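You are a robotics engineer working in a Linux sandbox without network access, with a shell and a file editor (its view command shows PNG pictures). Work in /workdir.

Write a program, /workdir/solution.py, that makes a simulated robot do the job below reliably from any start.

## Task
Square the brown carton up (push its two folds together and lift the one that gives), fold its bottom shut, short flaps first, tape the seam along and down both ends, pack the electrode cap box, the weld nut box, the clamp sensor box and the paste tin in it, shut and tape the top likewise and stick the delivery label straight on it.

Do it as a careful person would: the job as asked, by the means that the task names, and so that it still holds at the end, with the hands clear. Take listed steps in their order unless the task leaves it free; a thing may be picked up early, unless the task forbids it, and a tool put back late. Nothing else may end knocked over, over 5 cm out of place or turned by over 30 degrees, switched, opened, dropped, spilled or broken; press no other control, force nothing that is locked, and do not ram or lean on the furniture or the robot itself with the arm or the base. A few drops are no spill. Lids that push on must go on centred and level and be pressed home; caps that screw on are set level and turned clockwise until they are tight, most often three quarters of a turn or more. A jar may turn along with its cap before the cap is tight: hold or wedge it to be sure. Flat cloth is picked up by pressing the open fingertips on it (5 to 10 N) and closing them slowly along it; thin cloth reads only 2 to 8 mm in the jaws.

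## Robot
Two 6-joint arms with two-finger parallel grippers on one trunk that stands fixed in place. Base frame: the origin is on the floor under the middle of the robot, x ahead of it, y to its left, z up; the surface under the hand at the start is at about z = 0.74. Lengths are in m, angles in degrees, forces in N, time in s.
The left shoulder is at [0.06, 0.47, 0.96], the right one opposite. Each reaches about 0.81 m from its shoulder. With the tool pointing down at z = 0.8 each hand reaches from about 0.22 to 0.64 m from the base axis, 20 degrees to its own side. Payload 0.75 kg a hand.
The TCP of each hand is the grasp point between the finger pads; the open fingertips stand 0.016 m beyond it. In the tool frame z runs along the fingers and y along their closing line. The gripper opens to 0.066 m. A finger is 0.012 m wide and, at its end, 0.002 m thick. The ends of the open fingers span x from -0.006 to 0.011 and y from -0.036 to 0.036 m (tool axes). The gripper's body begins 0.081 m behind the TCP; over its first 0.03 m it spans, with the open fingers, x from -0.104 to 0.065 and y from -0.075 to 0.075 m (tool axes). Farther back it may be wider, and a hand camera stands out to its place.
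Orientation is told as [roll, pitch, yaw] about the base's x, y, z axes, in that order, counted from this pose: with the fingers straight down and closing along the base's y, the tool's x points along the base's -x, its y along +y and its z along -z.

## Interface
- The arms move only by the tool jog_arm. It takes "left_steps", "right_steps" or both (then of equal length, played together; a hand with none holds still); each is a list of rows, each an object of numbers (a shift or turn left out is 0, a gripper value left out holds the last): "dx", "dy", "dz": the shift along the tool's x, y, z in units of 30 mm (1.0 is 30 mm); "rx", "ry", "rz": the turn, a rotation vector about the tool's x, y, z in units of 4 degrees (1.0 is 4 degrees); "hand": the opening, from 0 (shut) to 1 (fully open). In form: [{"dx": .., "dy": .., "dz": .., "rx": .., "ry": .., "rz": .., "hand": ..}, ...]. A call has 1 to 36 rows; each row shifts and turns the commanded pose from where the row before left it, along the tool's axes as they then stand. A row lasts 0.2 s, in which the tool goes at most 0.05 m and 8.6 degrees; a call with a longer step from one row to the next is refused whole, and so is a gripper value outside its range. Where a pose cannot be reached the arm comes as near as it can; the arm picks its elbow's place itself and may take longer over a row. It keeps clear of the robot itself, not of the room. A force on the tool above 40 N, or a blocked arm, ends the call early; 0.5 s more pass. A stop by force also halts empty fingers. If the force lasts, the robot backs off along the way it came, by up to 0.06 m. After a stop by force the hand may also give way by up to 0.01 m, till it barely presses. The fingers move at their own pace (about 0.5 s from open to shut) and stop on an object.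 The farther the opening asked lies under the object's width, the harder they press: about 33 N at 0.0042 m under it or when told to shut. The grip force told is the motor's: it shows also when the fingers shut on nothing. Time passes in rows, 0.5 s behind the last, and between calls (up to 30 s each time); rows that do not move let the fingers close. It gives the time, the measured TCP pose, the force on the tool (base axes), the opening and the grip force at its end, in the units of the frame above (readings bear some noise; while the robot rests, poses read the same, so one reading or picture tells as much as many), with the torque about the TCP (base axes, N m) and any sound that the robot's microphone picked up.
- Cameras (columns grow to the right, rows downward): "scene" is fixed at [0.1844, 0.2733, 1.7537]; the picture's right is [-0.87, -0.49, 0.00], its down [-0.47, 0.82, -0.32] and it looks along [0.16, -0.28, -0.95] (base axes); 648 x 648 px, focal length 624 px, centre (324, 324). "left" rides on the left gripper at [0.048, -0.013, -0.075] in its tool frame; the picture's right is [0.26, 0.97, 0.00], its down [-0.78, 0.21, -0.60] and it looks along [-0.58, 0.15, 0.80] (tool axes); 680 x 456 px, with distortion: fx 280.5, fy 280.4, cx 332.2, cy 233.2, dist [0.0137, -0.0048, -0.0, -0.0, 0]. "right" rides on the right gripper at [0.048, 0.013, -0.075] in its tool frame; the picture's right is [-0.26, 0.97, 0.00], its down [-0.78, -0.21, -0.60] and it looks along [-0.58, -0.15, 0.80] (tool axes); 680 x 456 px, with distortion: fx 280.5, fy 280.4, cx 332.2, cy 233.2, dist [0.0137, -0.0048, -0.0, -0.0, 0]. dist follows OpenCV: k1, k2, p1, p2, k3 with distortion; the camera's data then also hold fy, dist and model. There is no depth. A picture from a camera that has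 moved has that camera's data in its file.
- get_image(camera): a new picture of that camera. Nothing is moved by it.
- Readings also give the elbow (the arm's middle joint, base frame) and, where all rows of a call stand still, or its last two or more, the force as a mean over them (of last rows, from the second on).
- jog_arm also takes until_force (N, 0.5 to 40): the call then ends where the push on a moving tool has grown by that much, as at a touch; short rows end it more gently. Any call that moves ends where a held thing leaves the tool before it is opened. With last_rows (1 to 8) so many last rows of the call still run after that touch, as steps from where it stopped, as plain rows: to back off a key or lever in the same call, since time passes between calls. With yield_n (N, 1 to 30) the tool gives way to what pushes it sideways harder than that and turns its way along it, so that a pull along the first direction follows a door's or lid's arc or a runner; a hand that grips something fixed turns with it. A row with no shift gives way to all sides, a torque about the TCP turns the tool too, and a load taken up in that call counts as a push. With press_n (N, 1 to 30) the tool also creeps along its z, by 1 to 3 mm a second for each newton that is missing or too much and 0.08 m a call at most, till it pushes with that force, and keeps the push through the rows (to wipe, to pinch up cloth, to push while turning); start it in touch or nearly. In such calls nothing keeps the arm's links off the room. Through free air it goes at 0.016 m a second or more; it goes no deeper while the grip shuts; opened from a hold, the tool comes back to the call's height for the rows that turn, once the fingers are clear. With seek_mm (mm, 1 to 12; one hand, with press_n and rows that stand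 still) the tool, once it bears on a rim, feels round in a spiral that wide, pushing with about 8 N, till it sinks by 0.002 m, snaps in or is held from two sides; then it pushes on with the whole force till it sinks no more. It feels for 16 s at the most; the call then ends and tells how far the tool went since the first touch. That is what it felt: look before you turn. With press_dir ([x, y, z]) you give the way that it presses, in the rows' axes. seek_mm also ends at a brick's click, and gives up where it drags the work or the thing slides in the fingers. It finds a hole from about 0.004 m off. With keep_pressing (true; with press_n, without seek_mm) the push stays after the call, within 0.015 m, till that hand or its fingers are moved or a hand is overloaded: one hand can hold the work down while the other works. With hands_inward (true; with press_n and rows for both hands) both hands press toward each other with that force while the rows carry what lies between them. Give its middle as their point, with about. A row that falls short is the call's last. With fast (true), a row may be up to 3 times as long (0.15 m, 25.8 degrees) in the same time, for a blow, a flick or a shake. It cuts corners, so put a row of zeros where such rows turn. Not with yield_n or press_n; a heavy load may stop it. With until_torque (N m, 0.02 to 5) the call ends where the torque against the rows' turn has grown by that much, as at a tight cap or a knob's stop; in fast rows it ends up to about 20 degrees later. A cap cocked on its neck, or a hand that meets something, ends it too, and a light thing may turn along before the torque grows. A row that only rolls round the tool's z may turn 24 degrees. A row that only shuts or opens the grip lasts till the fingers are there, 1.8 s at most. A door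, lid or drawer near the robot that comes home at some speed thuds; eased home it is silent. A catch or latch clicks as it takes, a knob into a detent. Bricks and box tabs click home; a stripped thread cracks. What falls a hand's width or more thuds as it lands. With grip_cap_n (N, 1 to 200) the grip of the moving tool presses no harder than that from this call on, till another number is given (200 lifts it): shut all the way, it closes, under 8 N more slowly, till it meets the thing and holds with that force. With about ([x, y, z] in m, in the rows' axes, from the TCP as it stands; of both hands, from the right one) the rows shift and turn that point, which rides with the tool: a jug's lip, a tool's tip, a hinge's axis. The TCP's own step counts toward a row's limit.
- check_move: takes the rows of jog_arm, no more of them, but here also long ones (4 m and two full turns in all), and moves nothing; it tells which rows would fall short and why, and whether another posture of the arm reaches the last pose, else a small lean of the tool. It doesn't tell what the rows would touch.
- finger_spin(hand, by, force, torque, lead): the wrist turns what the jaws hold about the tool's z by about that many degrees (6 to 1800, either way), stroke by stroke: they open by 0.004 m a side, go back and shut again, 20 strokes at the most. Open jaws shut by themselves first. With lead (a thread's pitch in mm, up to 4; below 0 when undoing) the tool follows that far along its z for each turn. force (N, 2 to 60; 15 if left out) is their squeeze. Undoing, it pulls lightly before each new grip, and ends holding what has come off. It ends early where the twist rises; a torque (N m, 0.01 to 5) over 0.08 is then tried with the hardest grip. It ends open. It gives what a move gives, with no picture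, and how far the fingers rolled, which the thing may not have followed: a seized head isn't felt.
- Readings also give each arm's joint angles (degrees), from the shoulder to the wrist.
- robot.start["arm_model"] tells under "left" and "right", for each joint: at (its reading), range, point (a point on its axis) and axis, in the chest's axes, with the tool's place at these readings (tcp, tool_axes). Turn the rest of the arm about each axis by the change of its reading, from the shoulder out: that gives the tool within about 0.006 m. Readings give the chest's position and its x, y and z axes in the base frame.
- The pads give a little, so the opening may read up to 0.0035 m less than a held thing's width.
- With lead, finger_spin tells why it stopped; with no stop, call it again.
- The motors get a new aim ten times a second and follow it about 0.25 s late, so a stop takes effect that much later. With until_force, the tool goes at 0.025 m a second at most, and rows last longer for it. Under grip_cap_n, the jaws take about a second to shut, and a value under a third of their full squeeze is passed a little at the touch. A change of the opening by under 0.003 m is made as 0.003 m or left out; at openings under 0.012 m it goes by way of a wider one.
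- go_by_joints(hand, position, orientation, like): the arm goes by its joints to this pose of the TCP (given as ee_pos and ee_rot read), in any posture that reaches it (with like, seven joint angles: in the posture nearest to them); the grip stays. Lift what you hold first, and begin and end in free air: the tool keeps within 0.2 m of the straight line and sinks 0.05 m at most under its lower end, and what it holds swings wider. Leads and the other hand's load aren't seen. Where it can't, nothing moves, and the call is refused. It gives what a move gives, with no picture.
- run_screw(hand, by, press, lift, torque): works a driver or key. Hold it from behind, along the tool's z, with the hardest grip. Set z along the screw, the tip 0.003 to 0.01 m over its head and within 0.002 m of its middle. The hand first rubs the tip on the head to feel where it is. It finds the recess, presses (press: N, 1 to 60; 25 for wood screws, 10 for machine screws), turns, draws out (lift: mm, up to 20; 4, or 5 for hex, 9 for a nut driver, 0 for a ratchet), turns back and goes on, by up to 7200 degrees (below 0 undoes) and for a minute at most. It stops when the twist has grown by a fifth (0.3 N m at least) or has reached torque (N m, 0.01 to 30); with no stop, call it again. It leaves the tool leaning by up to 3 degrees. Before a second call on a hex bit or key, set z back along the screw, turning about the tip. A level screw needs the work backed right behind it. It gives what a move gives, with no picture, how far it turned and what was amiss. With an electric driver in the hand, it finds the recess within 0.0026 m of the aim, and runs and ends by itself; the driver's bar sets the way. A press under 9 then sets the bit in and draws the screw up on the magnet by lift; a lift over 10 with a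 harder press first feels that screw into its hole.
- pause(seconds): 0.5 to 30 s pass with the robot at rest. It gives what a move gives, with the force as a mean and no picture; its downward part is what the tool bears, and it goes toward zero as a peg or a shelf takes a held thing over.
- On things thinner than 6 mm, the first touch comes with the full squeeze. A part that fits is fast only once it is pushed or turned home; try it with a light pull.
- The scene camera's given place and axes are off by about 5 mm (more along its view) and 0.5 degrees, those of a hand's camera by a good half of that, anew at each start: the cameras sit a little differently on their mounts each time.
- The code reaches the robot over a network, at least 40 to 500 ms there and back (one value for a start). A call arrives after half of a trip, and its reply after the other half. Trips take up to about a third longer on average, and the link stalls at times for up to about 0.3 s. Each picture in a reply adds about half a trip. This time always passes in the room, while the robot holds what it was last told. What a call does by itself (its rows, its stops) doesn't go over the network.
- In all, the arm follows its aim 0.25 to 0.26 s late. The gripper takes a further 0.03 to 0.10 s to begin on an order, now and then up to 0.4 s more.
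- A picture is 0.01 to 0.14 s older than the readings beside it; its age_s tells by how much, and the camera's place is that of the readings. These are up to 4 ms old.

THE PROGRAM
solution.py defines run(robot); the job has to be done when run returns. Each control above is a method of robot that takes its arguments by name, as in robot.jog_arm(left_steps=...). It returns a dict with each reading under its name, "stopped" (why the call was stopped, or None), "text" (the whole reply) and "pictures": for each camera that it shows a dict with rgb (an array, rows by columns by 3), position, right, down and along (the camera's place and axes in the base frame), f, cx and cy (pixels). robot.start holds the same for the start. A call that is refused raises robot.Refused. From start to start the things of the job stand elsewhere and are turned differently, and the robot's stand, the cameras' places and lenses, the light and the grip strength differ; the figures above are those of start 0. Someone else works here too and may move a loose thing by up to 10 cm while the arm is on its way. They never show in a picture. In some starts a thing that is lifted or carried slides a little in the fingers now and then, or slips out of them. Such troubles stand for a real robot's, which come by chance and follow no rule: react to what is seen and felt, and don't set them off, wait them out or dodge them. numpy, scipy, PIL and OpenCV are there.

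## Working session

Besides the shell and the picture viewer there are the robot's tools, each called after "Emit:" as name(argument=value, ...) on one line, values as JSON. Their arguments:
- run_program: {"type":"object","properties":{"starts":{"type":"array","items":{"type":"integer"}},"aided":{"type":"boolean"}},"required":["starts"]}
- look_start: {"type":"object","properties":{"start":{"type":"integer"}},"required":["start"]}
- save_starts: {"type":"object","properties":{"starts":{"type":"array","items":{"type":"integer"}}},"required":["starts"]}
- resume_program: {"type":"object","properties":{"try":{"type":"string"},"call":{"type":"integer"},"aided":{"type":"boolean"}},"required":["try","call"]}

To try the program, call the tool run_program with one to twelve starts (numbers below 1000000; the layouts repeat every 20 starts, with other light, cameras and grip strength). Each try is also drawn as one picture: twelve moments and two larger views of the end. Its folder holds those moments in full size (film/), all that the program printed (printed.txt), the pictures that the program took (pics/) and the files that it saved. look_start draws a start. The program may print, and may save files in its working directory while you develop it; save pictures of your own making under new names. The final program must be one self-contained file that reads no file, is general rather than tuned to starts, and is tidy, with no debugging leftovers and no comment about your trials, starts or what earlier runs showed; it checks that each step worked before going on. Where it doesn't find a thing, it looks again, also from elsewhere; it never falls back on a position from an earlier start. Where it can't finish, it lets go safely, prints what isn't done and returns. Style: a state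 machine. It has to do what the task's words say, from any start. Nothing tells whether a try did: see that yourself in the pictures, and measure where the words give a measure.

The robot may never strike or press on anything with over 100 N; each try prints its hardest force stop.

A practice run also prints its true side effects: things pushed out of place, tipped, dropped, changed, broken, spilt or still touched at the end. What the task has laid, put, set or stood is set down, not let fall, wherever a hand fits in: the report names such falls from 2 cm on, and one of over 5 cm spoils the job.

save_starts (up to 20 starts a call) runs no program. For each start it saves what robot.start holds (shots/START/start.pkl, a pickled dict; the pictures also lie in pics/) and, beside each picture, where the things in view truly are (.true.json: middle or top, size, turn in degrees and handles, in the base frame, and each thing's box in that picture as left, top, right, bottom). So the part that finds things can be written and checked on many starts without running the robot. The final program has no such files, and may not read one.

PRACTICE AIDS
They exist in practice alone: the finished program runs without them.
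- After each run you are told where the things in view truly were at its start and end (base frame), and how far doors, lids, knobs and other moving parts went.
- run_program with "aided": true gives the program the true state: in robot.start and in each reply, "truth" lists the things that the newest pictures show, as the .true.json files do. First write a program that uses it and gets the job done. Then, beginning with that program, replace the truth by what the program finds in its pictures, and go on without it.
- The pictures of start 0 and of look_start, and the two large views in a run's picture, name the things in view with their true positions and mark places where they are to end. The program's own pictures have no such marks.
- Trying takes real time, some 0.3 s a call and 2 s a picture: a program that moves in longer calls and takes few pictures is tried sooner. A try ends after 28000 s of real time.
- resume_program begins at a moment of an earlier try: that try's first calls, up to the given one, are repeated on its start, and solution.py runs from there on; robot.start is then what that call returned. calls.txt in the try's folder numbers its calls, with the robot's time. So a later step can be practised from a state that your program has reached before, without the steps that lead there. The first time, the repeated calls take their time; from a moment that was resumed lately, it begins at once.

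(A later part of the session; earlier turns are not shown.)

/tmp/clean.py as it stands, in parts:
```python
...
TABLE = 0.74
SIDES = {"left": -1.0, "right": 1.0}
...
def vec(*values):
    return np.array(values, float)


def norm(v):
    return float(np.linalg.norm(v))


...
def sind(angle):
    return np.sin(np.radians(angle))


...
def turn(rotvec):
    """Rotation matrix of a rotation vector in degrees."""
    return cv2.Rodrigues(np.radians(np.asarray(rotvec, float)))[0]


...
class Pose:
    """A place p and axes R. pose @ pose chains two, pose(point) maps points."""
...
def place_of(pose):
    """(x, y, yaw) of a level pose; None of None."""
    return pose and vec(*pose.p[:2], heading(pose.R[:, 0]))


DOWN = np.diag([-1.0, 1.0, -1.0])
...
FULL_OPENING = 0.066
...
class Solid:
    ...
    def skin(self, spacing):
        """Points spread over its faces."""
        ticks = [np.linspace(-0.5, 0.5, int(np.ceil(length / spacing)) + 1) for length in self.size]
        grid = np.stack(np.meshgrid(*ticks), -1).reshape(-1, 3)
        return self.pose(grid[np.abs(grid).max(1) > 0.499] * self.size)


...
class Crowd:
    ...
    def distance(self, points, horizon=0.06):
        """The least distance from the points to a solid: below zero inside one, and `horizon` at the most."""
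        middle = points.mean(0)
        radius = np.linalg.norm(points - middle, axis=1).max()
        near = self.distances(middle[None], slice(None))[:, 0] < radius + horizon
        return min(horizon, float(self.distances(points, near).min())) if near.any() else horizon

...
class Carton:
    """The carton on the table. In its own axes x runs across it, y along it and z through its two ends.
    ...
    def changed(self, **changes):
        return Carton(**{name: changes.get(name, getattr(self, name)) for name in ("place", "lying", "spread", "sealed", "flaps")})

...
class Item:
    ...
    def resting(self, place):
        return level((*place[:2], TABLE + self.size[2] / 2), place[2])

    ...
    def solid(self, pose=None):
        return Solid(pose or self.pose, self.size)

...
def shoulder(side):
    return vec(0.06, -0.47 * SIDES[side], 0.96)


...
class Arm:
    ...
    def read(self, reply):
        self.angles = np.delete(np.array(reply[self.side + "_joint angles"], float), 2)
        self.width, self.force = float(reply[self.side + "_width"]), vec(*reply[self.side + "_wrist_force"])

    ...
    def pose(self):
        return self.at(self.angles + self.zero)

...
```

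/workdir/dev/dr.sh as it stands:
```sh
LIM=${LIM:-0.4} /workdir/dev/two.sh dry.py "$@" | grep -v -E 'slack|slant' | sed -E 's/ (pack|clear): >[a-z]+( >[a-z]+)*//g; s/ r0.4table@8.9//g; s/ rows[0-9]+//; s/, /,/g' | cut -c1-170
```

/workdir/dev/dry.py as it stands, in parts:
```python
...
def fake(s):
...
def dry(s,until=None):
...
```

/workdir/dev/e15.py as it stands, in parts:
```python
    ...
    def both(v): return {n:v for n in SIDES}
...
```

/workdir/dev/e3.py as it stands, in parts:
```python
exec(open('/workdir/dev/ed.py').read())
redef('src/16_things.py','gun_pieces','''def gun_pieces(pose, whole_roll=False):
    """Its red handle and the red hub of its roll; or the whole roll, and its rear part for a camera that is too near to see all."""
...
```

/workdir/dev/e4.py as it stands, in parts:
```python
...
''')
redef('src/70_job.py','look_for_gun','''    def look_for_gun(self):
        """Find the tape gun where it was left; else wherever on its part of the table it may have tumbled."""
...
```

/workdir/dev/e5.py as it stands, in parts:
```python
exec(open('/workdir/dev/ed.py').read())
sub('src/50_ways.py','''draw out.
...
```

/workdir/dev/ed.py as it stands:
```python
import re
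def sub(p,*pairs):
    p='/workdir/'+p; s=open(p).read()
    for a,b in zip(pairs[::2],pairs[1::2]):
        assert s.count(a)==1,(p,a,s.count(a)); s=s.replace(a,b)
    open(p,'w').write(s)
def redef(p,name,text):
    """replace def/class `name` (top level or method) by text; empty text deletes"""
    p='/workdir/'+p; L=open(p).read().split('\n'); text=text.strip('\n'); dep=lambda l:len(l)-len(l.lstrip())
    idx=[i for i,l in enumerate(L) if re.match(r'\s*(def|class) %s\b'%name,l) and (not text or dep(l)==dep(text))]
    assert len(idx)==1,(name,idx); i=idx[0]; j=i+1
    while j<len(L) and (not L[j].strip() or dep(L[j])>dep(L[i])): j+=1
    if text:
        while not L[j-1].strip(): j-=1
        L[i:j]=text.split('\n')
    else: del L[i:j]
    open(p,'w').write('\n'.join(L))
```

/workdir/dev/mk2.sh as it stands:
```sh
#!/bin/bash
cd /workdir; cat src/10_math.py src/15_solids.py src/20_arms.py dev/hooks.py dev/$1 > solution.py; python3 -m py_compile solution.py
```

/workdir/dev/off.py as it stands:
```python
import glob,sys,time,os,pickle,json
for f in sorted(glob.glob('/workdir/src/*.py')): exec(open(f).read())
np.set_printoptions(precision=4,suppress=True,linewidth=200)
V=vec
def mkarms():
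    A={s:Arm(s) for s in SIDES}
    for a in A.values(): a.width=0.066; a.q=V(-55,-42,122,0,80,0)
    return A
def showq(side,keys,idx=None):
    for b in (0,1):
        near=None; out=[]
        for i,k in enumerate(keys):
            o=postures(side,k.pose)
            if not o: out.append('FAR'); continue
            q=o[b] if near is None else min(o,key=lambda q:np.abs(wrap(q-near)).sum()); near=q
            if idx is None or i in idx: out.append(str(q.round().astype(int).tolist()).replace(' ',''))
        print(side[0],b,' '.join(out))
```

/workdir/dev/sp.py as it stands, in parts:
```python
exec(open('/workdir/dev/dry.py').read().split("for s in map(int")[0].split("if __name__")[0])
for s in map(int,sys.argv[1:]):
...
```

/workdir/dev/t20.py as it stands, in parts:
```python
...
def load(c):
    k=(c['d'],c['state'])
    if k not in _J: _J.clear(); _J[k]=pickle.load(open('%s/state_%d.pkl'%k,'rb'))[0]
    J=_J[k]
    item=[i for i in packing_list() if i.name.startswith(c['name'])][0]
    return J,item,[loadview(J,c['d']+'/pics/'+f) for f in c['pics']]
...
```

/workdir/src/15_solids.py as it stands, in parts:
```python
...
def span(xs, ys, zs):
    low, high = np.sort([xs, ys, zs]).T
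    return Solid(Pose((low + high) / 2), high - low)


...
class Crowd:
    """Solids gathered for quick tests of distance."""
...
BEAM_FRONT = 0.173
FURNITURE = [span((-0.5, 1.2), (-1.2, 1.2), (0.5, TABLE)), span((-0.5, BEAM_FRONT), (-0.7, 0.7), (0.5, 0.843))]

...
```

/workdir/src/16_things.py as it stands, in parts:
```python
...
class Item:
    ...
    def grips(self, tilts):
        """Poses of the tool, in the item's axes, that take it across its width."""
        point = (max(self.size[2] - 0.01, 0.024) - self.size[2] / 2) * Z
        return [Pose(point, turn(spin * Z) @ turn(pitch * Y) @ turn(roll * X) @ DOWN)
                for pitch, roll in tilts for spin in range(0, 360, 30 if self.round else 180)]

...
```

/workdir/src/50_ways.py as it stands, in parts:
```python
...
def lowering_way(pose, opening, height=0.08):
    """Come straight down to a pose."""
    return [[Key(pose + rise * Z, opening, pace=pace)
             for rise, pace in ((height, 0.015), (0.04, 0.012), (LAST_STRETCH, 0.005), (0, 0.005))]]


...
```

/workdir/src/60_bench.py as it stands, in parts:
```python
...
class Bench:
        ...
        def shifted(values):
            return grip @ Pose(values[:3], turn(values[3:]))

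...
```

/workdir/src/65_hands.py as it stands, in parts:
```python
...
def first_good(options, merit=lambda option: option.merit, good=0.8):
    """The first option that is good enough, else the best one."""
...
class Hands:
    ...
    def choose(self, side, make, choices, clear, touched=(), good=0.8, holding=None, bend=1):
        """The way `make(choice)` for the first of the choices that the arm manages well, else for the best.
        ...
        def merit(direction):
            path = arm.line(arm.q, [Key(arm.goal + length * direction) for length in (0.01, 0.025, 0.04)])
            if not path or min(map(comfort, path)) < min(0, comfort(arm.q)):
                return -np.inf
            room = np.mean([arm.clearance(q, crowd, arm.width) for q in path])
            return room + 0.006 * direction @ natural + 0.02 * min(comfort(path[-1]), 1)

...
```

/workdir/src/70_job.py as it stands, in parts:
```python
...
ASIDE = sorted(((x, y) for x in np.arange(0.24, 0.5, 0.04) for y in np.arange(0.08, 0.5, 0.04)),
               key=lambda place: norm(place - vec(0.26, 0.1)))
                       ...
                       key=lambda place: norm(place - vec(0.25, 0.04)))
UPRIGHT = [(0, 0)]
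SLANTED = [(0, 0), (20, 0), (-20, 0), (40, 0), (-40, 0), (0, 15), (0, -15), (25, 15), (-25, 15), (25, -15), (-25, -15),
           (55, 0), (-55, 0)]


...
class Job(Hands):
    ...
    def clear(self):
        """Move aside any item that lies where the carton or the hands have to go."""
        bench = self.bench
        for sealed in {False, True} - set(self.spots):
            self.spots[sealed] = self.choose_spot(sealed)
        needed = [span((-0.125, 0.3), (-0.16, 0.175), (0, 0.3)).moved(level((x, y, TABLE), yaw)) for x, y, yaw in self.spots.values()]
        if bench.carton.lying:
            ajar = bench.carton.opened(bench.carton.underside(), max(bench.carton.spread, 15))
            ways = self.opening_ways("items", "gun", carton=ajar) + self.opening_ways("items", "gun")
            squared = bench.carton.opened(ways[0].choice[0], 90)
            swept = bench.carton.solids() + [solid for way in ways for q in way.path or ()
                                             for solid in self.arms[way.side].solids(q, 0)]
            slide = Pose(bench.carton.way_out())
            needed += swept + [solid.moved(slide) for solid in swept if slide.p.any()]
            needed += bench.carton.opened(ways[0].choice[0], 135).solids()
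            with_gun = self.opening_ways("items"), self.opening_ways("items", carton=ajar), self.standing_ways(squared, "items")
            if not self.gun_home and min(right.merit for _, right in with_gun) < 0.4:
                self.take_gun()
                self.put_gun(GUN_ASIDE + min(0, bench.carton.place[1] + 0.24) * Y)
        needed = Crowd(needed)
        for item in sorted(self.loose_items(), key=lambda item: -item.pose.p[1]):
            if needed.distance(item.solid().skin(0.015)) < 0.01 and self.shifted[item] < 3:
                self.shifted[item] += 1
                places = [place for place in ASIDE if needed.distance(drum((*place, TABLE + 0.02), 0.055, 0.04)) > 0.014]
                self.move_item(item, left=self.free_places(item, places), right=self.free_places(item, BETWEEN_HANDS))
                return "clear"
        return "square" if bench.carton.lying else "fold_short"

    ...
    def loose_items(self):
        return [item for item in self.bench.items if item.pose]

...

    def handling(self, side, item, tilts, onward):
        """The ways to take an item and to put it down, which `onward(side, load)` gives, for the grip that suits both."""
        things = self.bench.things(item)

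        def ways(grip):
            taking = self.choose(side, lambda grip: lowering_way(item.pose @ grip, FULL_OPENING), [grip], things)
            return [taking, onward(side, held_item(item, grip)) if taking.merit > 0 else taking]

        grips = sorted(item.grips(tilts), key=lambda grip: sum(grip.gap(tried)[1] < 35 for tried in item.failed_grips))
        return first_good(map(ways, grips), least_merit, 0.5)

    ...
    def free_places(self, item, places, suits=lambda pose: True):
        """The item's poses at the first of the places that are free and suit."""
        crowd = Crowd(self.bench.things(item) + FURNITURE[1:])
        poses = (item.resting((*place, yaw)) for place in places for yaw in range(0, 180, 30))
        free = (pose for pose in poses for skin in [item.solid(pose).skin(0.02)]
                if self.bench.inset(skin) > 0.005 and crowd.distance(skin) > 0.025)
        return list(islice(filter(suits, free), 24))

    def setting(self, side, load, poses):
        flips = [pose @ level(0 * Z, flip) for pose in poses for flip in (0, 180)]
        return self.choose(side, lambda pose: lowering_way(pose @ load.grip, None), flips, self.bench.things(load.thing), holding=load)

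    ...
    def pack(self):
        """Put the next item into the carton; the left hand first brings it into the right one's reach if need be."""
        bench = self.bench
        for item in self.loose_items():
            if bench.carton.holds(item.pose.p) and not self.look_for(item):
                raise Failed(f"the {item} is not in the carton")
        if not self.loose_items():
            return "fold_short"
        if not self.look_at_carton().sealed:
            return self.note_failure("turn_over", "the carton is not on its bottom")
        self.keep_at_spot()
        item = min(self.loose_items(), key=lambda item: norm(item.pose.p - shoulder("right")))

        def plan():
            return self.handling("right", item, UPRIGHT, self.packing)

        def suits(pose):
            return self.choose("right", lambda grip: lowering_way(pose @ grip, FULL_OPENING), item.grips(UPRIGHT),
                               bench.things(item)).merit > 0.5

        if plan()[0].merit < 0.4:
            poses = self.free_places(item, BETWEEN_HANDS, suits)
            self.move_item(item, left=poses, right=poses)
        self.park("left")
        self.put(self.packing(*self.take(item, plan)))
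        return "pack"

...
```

```bash
cd /workdir; python - <<'E'
exec(open('/workdir/dev/ed.py').read())
sub('src/15_solids.py','''FURNITURE = [span((-0.5, 1.2), (-1.2, 1.2), (0.5, TABLE)), span((-0.5, BEAM_FRONT), (-0.7, 0.7), (0.5, 0.843))]''',
'''BEAM = span((-0.5, BEAM_FRONT), (-0.7, 0.7), (0.5, 0.843))
FURNITURE = [span((-0.5, 1.2), (-1.2, 1.2), (0.5, TABLE)), BEAM]''')
redef('src/16_things.py','grips','''    def grips(self, stances):
        """Poses of the tool, in the item's axes, that take it across its width; a stance is a pitch, a roll and an offset along it."""
        def grip(spin, pitch, roll, along):
            height = max(self.size[2] - 0.01, 0.024, 0.019 + 0.036 * sind(abs(roll)))
            over = Pose((along, 0, height - self.size[2] / 2), turn(spin * Z) @ turn(pitch * Y))
            return over @ Pose(-0.016 * sind(roll) * Y, turn(roll * X) @ DOWN)

        return [grip(spin, pitch, roll, along) for pitch, roll, along in stances if not (self.round and along)
                for spin in range(0, 360, 30 if self.round else 180)]
''')
sub('src/70_job.py','''UPRIGHT = [(0, 0)]
SLANTED = [(0, 0), (20, 0), (-20, 0), (40, 0), (-40, 0), (0, 15), (0, -15), (25, 15), (-25, 15), (25, -15), (-25, -15),
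           (55, 0), (-55, 0)]
''','''UPRIGHT = [(0, 0, 0)]
SLANTED = [*((pitch, 0, 0) for pitch in (0, 20, -20, 40, -40)),
           *((pitch, roll, 0) for pitch in (0, 25, -25) for roll in (15, -15)),
           *((pitch, 0, along) for pitch in (0, 25, -25) for along in (0.02, -0.02)),
           (0, 21, 0), (0, -21, 0), (55, 0, 0), (-55, 0, 0)]
''',
'''                self.shifted[item] += 1
''','''                self.shifted[item] += 1
                item = self.first_free(item.pose.p)
''',
'''    def handling(self, side, item, tilts, onward):
        """The ways to take an item and to put it down, which `onward(side, load)` gives, for the grip that suits both."""
        things = self.bench.things(item)

        def ways(grip):
            taking = self.choose(side, lambda grip: lowering_way(item.pose @ grip, FULL_OPENING), [grip], things)
''','''    def taking(self, side, item, pose, grips, good=0.8):
        return self.choose(side, lambda grip: lowering_way(pose @ grip, FULL_OPENING), grips, self.bench.things(item) + [BEAM], good=good)

    def first_free(self, point):
        """The loose item nearest to the point that is not hemmed in."""
        def ease(item):
            return first_good((self.taking(side, item, item.pose, item.grips(SLANTED), 0.3) for side in SIDES), good=0.3).merit

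        return first_good(sorted(self.loose_items(), key=lambda item: norm(item.pose.p - point)), ease, 0.3)

    def handling(self, side, item, stances, onward):
        """The ways to take an item and to put it down, which `onward(side, load)` gives, for the grip that suits both."""
        def ways(grip):
            taking = self.taking(side, item, item.pose, [grip])
''','sorted(item.grips(tilts)','sorted(item.grips(stances)',
'''Crowd(self.bench.things(item) + FURNITURE[1:])''','''Crowd(self.bench.things(item) + [BEAM])''',
'''        return self.choose(side, lambda pose: lowering_way(pose @ load.grip, None), flips, self.bench.things(load.thing), holding=load)''',
'''        things = self.bench.things(load.thing) + [BEAM]
        return self.choose(side, lambda pose: lowering_way(pose @ load.grip, None), flips, things, holding=load)''',
'''        item = min(self.loose_items(), key=lambda item: norm(item.pose.p - shoulder("right")))
''','''        item = self.first_free(shoulder("right"))
''',
'''            return self.choose("right", lambda grip: lowering_way(pose @ grip, FULL_OPENING), item.grips(UPRIGHT),
                               bench.things(item)).merit > 0.5
''','''            return self.taking("right", item, pose, item.grips(UPRIGHT)).merit > 0.5
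''')
E
sed -n '/^def first_good/,/^def least/p' src/65_hands.py; cat dev/two.sh; sed -n 1,200p dev/dry.py | head -120
```

```text
def first_good(options, merit=lambda option: option.merit, good=0.8):
    """The first option that is good enough, else the best one."""
    best = None
    for option in options:
        if best is None or merit(option) > merit(best):
            best = option
        if merit(best) > good:
            break
    return best


def least_merit(ways):
#!/bin/bash
# two.sh script starts... : split over two cores
export OMP_NUM_THREADS=1 OPENBLAS_NUM_THREADS=1
s=$1; shift; a=(); b=(); i=0; for x in "$@"; do if ((i++%2)); then b+=($x); else a+=($x); fi; done
python3 /workdir/dev/$s ${a[@]} > /tmp/a.txt 2>&1 & python3 /workdir/dev/$s ${b[@]} > /tmp/b.txt 2>&1; wait; cat /tmp/a.txt /tmp/b.txt
exec(open('/workdir/dev/off.py').read())
import traceback
class FR:
    class Refused(Exception): pass
    start={}; jog_arm=go_by_joints=None
def fake(s):
    def note(self,r):
        for n in SIDES:
            a=self[n]
            if not hasattr(a,'q'): a.q=PARK.copy(); a.width=0.066; a.force=0*Z; a.angles=a.q; a.reading=forward(n,a.q); continue
            a.angles=a.q; a.reading=forward(n,a.q)
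            if a.opening is not None:
                a.width=a.opening
                if a.opening==0:
                    p=a.goal.p; b=J.bench
                    for it in b.items:
                        if it.pose and norm(it.pose.p-p)<0.03: a.width=it.size[1]
                    if b.gun and norm(b.gun(GUN_GRIP.p)-p)<0.02 : a.width=0.02
                    elif J.state=='fold_long': a.width=0.004
                    elif J.state.endswith('label'): a.width=0.0005
                    if a.load.thing: a.width=a.load.width
    Arms.note=note
    def jog(self,**k): J.rows+=max(len(v) for v in k.values() if isinstance(v,list)); self.note(None); self.sounds['rip']+=1
    def anchor(self,side,q): a=self[side]; a.sent=forward(side,a.command_for(q)); a.adrift=False; self.note(None); J.log[-1]+='!'*int(LIM>1); return True
    Arms.jog=jog; Arms.anchor=anchor; Arms.wait=lambda *a:0
    global J
    J=Job(FR()); J.rows=0; b=J.bench; J.log=[]
    place,gun,label,items,fx=pickle.load(open('/workdir/dev/lay%d.pkl'%s,'rb'))
    b.carton=Carton(place,lying=True,spread=FLAT); b.gun=Pose(*gun); b.label=Pose(*label); b.feeder=[FEEDER.moved(b.label)]
    for it,p in zip(b.items,items): it.pose=Pose(*p)
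    b.fixtures=[Solid(Pose(p,R),z) for p,R,z in fx]
    b.pictures=lambda *a:[]; b.edges=pickle.load(open('/workdir/dev/edges.pkl','rb'))[s]
    for n in dir(b):
        if n.startswith('find_'): setattr(b,n,lambda *a:True)
    def fc(v): b.expect(b.carton); return True
    b.untaped=lambda v:[]; b.find_carton=fc; b.find_grip=b.find_label_grip=b.find_stuck_label=lambda v,g:g
    J.feel_table=lambda w:w
    en=J.enter
    def enter(*ways):
        J.log[-1]+=' '+'/'.join(explain(J,w) for w in ways if w.merit<LIM) if min(w.merit for w in ways)<LIM else ''
        en(*ways)
    J.enter=enter
    pk=J.park
    def park(side):
        if sys._getframe(1).f_code.co_name in('aim','move','with_room'): J.log[-1]+=' PARK'+side[0]+sys._getframe(1).f_code.co_name[0]
        pk(side)
    J.park=park
    mi=J.move_item
    def move_item(it,**a): J.log[-1]+=' >'+it.name[:2]; mi(it,**a)
    J.move_item=move_item
    tg=J.take_gun
    def take_gun():
        if J.state=='clear': J.log[-1]+=' >gun'
        tg()
    J.take_gun=take_gun
    return J
def explain(J,w):
    if w.path is None: return w.side[0]+'X'
    a=J.arms[w.side]; P=np.array(w.path); cf=[comfort(q) for q in P]; i=int(np.argmin(cf)); o='%s%.1f'%(w.side[0],w.merit)
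    if cf[i]<w.merit+0.11: return o+'q%s@%d/%d'%(str(P[i].round().astype(int).tolist()).replace(' ',''),i,len(P))
    b=J.bench; wd=a.width; ws=[]
    for k in filled_in(sum(w.stages,[])): wd=wd if k.opening is None else k.opening; ws.append(wd)
    G={'table':FURNITURE[:1],'plat':FURNITURE[1:],'leaf':b.fixtures,'feed':b.feeder,'gun':[p.moved(b.gun) for p in GUN_PARTS] if b.gun else [],'carton':b.carton.solids(),**{it.name[:2]:[it.solid()] for it in b.items if it.pose}}
    r=[]
    for n,g in G.items():
        for soft in (0,1):
            d=[a.clearance(q,Crowd(g),None if soft else x)/(0.015 if soft else 0.02) for q,x in zip(P,ws)] if g else [9]
            r.append((abs(min(d)-w.merit),n,int(np.argmin(d))))
    return o+'%s@%d/%d'%(*min(r)[1:],len(P))
LIM=float(os.environ.get('LIM',0.5))
def dry(s,until=None):
    J=fake(s); J.state='clear'; until=until or os.environ.get('UNTIL'); t0=time.time()
    try:
        while J.state and J.state!=until and len(J.log)<60:
            J.log.append(J.state+':'); t=time.time(); J.state=getattr(J,J.state)()
            if time.time()-t>8: J.log[-1]+=' [%.0fs]'%(time.time()-t)
    except Failed as e: J.log[-1]+=' FAILED %s @%s'%(e,[f.lineno and f.name for f in traceback.extract_tb(e.__traceback__)][1:])
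    print(s,*[str((v*(1000,1000,1)).round().astype(int).tolist()) for v in J.spots.values()],'%ds rows%d'%(time.time()-t0,J.rows),' '.join(l for l in J.log if not l.endswith(':')),flush=True)
    return J
if __name__=='__main__':
    for s in map(int,sys.argv[1:]): dry(s)
```

```bash
cd /workdir; python - <<'E'
exec(open('/workdir/dev/ed.py').read())
sub('src/65_hands.py','''    best = None
    for option in options:
        if best is None or merit(option) > merit(best):
            best = option
        if merit(best) > good:
            break
    return best
''','''    rated = []
    for option in options:
        rated.append((merit(option), option))
        if rated[-1][0] > good:
            break
    return max(rated, key=lambda pair: pair[0])[1]
''')
E
grep -n "first_good(" src/*.py | cut -c1-170
cat > dev/stress.py <<'E'
exec(open('/workdir/dev/dry.py').read().split("if __name__")[0])
def case(s,seed,moves=None):
    J=fake(s); b=J.bench; rng=np.random.default_rng(seed); t0=time.time()
    for sealed in (False,True): J.spots[sealed]=vec(0.385,-0.195,16)
    b.carton=Carton(J.spots[True],lying=False,spread=90).changed(sealed=True); J.keep_at_spot=lambda:0; J.look_at_carton=lambda:b.carton
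    J.bench.gun=None
    for it in b.items:
        if it.pose.p[1]<0.06:
            it.pose=J.free_places(it,ASIDE)[0]
    def shove(it):
        for _ in range(300):
            d=rng.uniform(0.05,0.1)*turn(rng.uniform(0,360)*Z)@X; p=it.pose+d
            if p.p[0]<0.22 or p.p[0]>0.6 or p.p[1]<0.02: continue
            gap=Crowd(b.things(it)).distance(it.solid(p).skin(0.006))
            if gap>0.008 and (gap<0.015 or p.p[0]<0.235): it.pose=p; return
    if moves:
        for i,p in moves.items(): b.items[i].pose=b.items[i].resting(p)
    else: shove(b.items[rng.integers(4)])
    where=[(place_of(i.pose)*(1000,1000,1)).round().astype(int).tolist() for i in b.items]
    lf=J.look_for
    J.state='pack'
    try:
        while J.state=='pack' and len(J.log)<12: J.log.append('p:'); J.state=J.pack()
    except Failed as e: J.log[-1]+=' FAILED %s %s %s'%(e,[f.name for f in traceback.extract_tb(e.__traceback__)][1:],where)
    print(s,seed,'%ds'%(time.time()-t0),' '.join(l for l in J.log if not l.endswith(':')),flush=True)
for a in sys.argv[1:]:
    if a=='A': case(3,0,{0:(0.361,0.161,-21),1:(0.312,0.282,0),2:(0.491,0.183,-98),3:(0.407,0.206,131)})
    elif a=='B': case(10,0,{1:(0.221,0.155,94),2:(0.283,0.243,0),0:(0.278,0.036,0)})
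    else: case(int(a)%20,int(a))
E
time LIM=0.4 timeout 280 dev/two.sh stress.py A B $(seq 0 23) | cut -c1-230
```

```text
src/65_hands.py:19:def first_good(options, merit=lambda option: option.merit, good=0.8):
src/70_job.py:170:        return first_good(map(ways, goals[:1] if carton.is_flat() else goals), least_merit, 0.6)
src/70_job.py:234:        return first_good(map(ways, contacts), least_merit, 0.6)
src/70_job.py:458:        return first_good(map(ways, FAR_LEANS), least_merit, 0.3)
src/70_job.py:556:            return first_good((self.taking(side, item, item.pose, item.grips(SLANTED), 0.3) for side in SIDES), good=0.3).merit
src/70_job.py:558:        return first_good(sorted(self.loose_items(), key=lambda item: norm(item.pose.p - point)), ease, 0.3)
src/70_job.py:567:        return first_good(map(ways, grips), least_merit, 0.5)
src/70_job.py:616:        self.put(setting(*self.take(item, lambda: first_good((self.handling(side, item, SLANTED, setting) for side in SIDES),
src/70_job.py:688:        return first_good(map(ways, grips), least_merit, 0.5)
3 0 5s p: >pa p: >el p: >cl p: >we
0 0 6s p: >cl p: >el p: >pa p: >we
2 2 5s p: >cl p: >el p: >pa p: >we
4 4 4s p: >pa p: >cl p: >we p: >el
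6 6 6s p: >el p: >cl p: >we p: >pa
8 8 5s p: >el p: >cl p: >we p: >pa
10 10 7s p: >el p: >we l0.3pa@4/5 p: >pa p: >cl
12 12 6s p: >cl p: >pa p: >el p: >we
14 14 7s p: >el p: >we p: >pa p: >cl
16 16 5s p: >cl p: >we p: >el p: >pa
18 18 6s p: >el p: >pa p: >cl p: >we
0 20 5s p: >cl p: >el p: >pa p: >we
2 22 5s p: >cl p: >el p: >pa p: >we
10 0 5s p: >we p: >pa p: >cl
1 1 5s p: >we p: >cl p: >el p: >pa
3 3 5s p: >el p: >we p: >pa p: >cl
5 5 6s p: >el p: >we p: >pa p: >cl
7 7 6s p: >el p: >pa p: >we p: >cl
9 9 6s p: >el p: >cl p: >we p: >pa
11 11 7s p: >el p: >we p: >cl p: >pa
13 13 6s p: >el p: >cl p: >we p: >pa
15 15 5s p: >cl p: >el p: >we p: >pa
17 17 6s p: >el p: >cl p: >we p: >pa
19 19 6s p: >el p: >cl p: >we p: >pa
1 21 6s p: >we p: >cl p: >el p: >pa
3 23 5s p: >el p: >we p: >pa p: >cl
real	1m20.783s
user	2m39.396s
sys	0m0.116s
```

```bash
cd /workdir; cat > dev/ver.py <<'E'
import glob,json,sys,cv2,numpy as np
def crop(f,c,half,size=250):
    j=json.load(open(f[:-4]+'.json')); d=np.array(c)-j['position']; z=d@j['along']
    u,v=j['cx']+j['f']*(d@j['right'])/z,j['cy']+j['f']*(d@j['down'])/z; h=j['f']*half/z
    M=np.array([[size/2/h,0,size/2-u*size/2/h],[0,size/2/h,size/2-v*size/2/h]])
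    return cv2.warpAffine(cv2.imread(f),M,(size,size),flags=cv2.INTER_CUBIC)
rows=[]
for d in sys.argv[1:]:
    P=sorted(glob.glob(d+'/pics/*.png'),key=lambda f:int(f.split('/')[-1].split('_')[0])); cam=[f[:-4].split('_')[-1] for f in P]
    best={}
    for i in range(len(P)-2):
        if cam[i:i+3]==['scene','left','right']:
            a,b=[np.array(json.load(open(f[:-4]+'.json'))['position']) for f in P[i+1:i+3]]
            al=np.array(json.load(open(P[i+1][:-4]+'.json'))['along'])
            for k,z in (('b',1.056),('t',0.972)):
                if abs(a[2]-z)<0.02 and abs(b[2]-z)<0.075 and 0.5<np.linalg.norm(a-b)<0.68 and al[1]<-0.4 and a[0]>0.22:
                    u=(a-b)*(1,1,0); u/=np.linalg.norm(u); m=a-0.32*u; m[2]=z-0.17
                    best[k]=[crop(P[i+1],m+0.1*u,0.1,188),crop(P[i+2],m-0.1*u,0.1,188)]
    r=sum((best.get(k,[np.zeros((188,188,3),np.uint8)]*2) for k in 'bt'),[])
    sc=[f for f,c in zip(P,cam) if c=='scene']
    end=sorted(glob.glob(d+'/film/11_*'))[0]; import shutil
    shutil.copy(end,'/tmp/e.png'); shutil.copy(sc[-1][:-4]+'.json','/tmp/e.json')
    r.append(crop('/tmp/e.png',(0.385,-0.19,0.83),0.17,188))
    r=np.hstack(r); cv2.putText(r,d.split('start')[1],(3,20),0,0.7,(0,255,255),2); rows.append(r)
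if len(rows)%2: rows.append(rows[0]*0)
h=len(rows)//2
cv2.imwrite('v/a.png',np.hstack([np.vstack(rows[:h]),np.vstack(rows[h:])]))
E
python dev/ver.py runs/132_start{84,87,89,92,94,97,98,99,100,116}; UNTIL=square timeout 250 dev/dr.sh $(seq 0 19) | cut -c1-150
```

```text
(no output)
```

View /workdir/v/a.png

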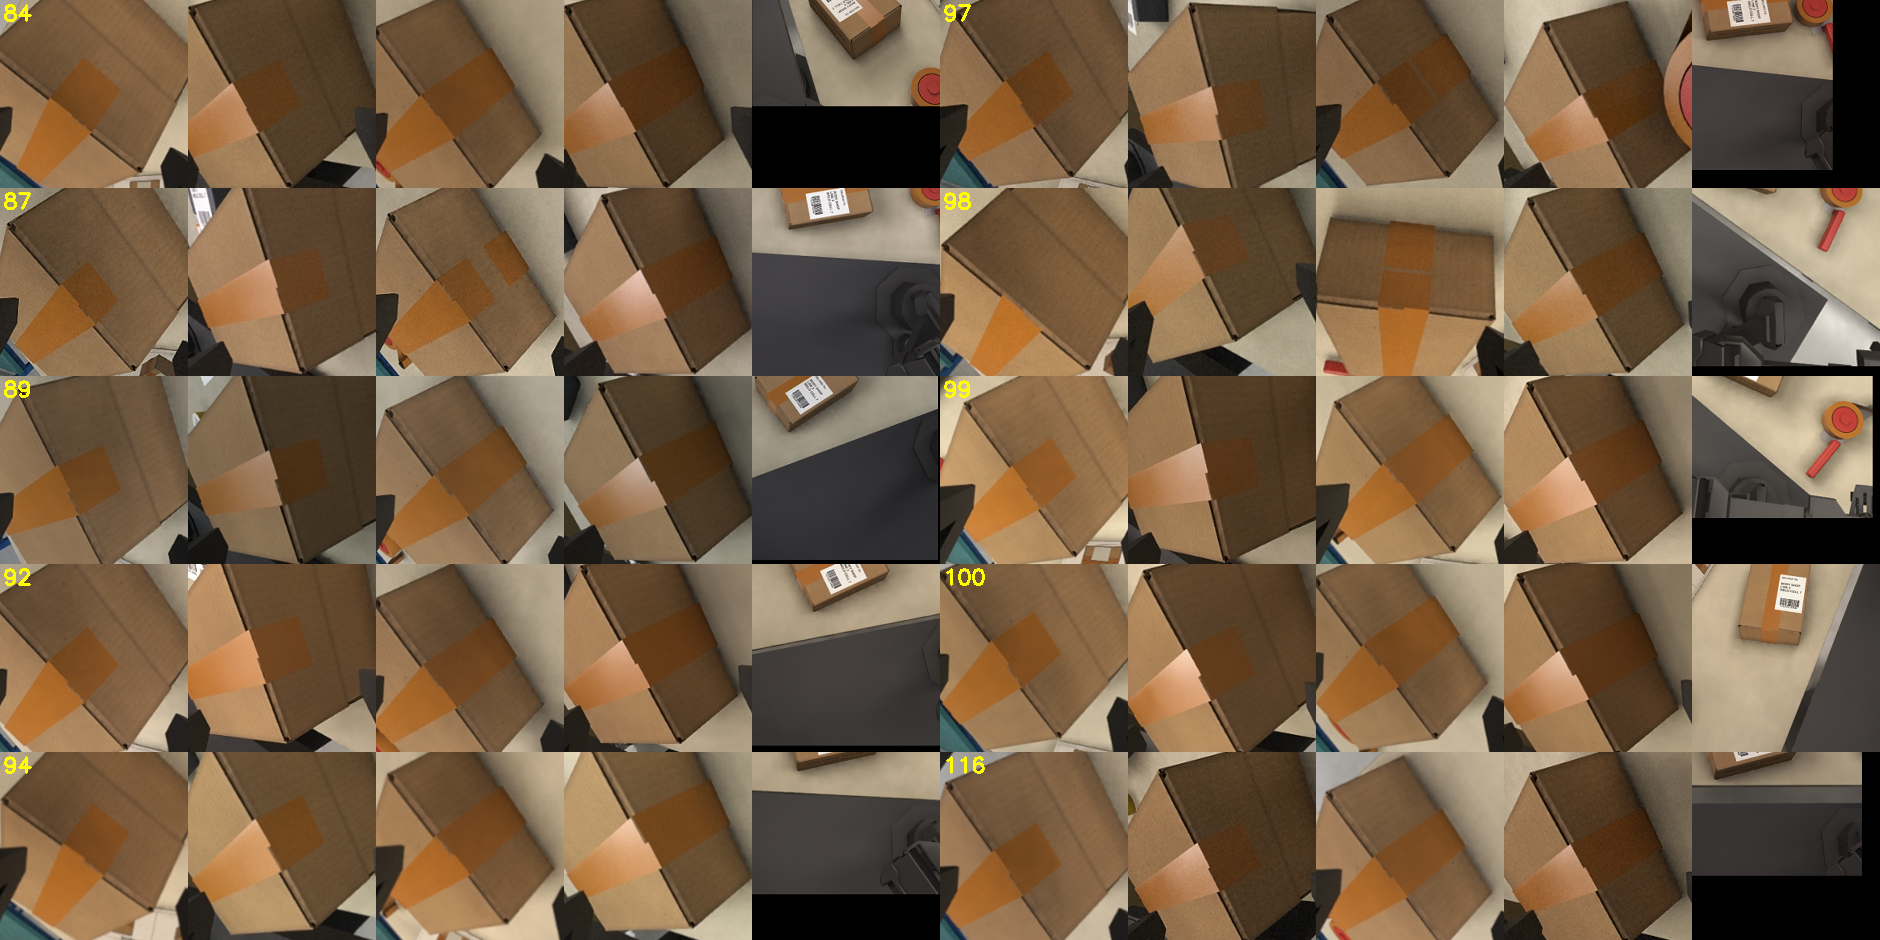

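```bash
cd /workdir; cat /tmp/a.txt /tmp/b.txt | cut -c1-170; pgrep -fa dry.py; python -c "
import cv2,glob; print(cv2.imread(glob.glob('runs/132_start84/film/11_*')[0]).shape)"
```

```text
0 [375, -195, 13] [390, -195, 19] 2s rows231 clear: >cl clear: >pa
2 [375, -195, 13] [390, -195, 19] 2s rows178 clear: >cl clear: >we
4 [375, -195, 13] [390, -195, 19] 4s rows212 clear: >cl clear: >pa
6 [375, -195, 13] [390, -195, 19] 4s rows241 clear: >gun >cl
8 [375, -195, 13] [390, -165, 19] 5s rows260 clear: >gun >el
10 [375, -195, 13] [375, -195, 16] 46s rows98 clear: >cl [44s]
12 [375, -195, 13] [390, -165, 19] 107s rows134 clear: >el [106s]
14 [375, -195, 13] [390, -195, 19] 2s rows292 clear: >gun >el clear: >cl
16 [375, -195, 13] [390, -195, 19] 3s rows257 clear: >we clear: >cl
18 [375, -195, 13] [390, -195, 19] 3s rows202 clear: >gun >el
1 [375, -195, 13] [390, -180, 16] 65s rows95 clear: >cl [65s]
3 [375, -195, 13] [390, -195, 19] 8s rows242 clear: >el clear: >we
5 [375, -195, 13] [390, -165, 19] 66s rows279 clear: >gun >cl [65s] clear: >el
(400, 640, 3)
```

```bash
cd /workdir; cat src/*.py > solution.py; python -m py_compile solution.py; cp solution.py old/clean_134.py; md5sum solution.py
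```

```text
9f2f2dd57f0dc58add8b2fb9f99d78ed  solution.py
```

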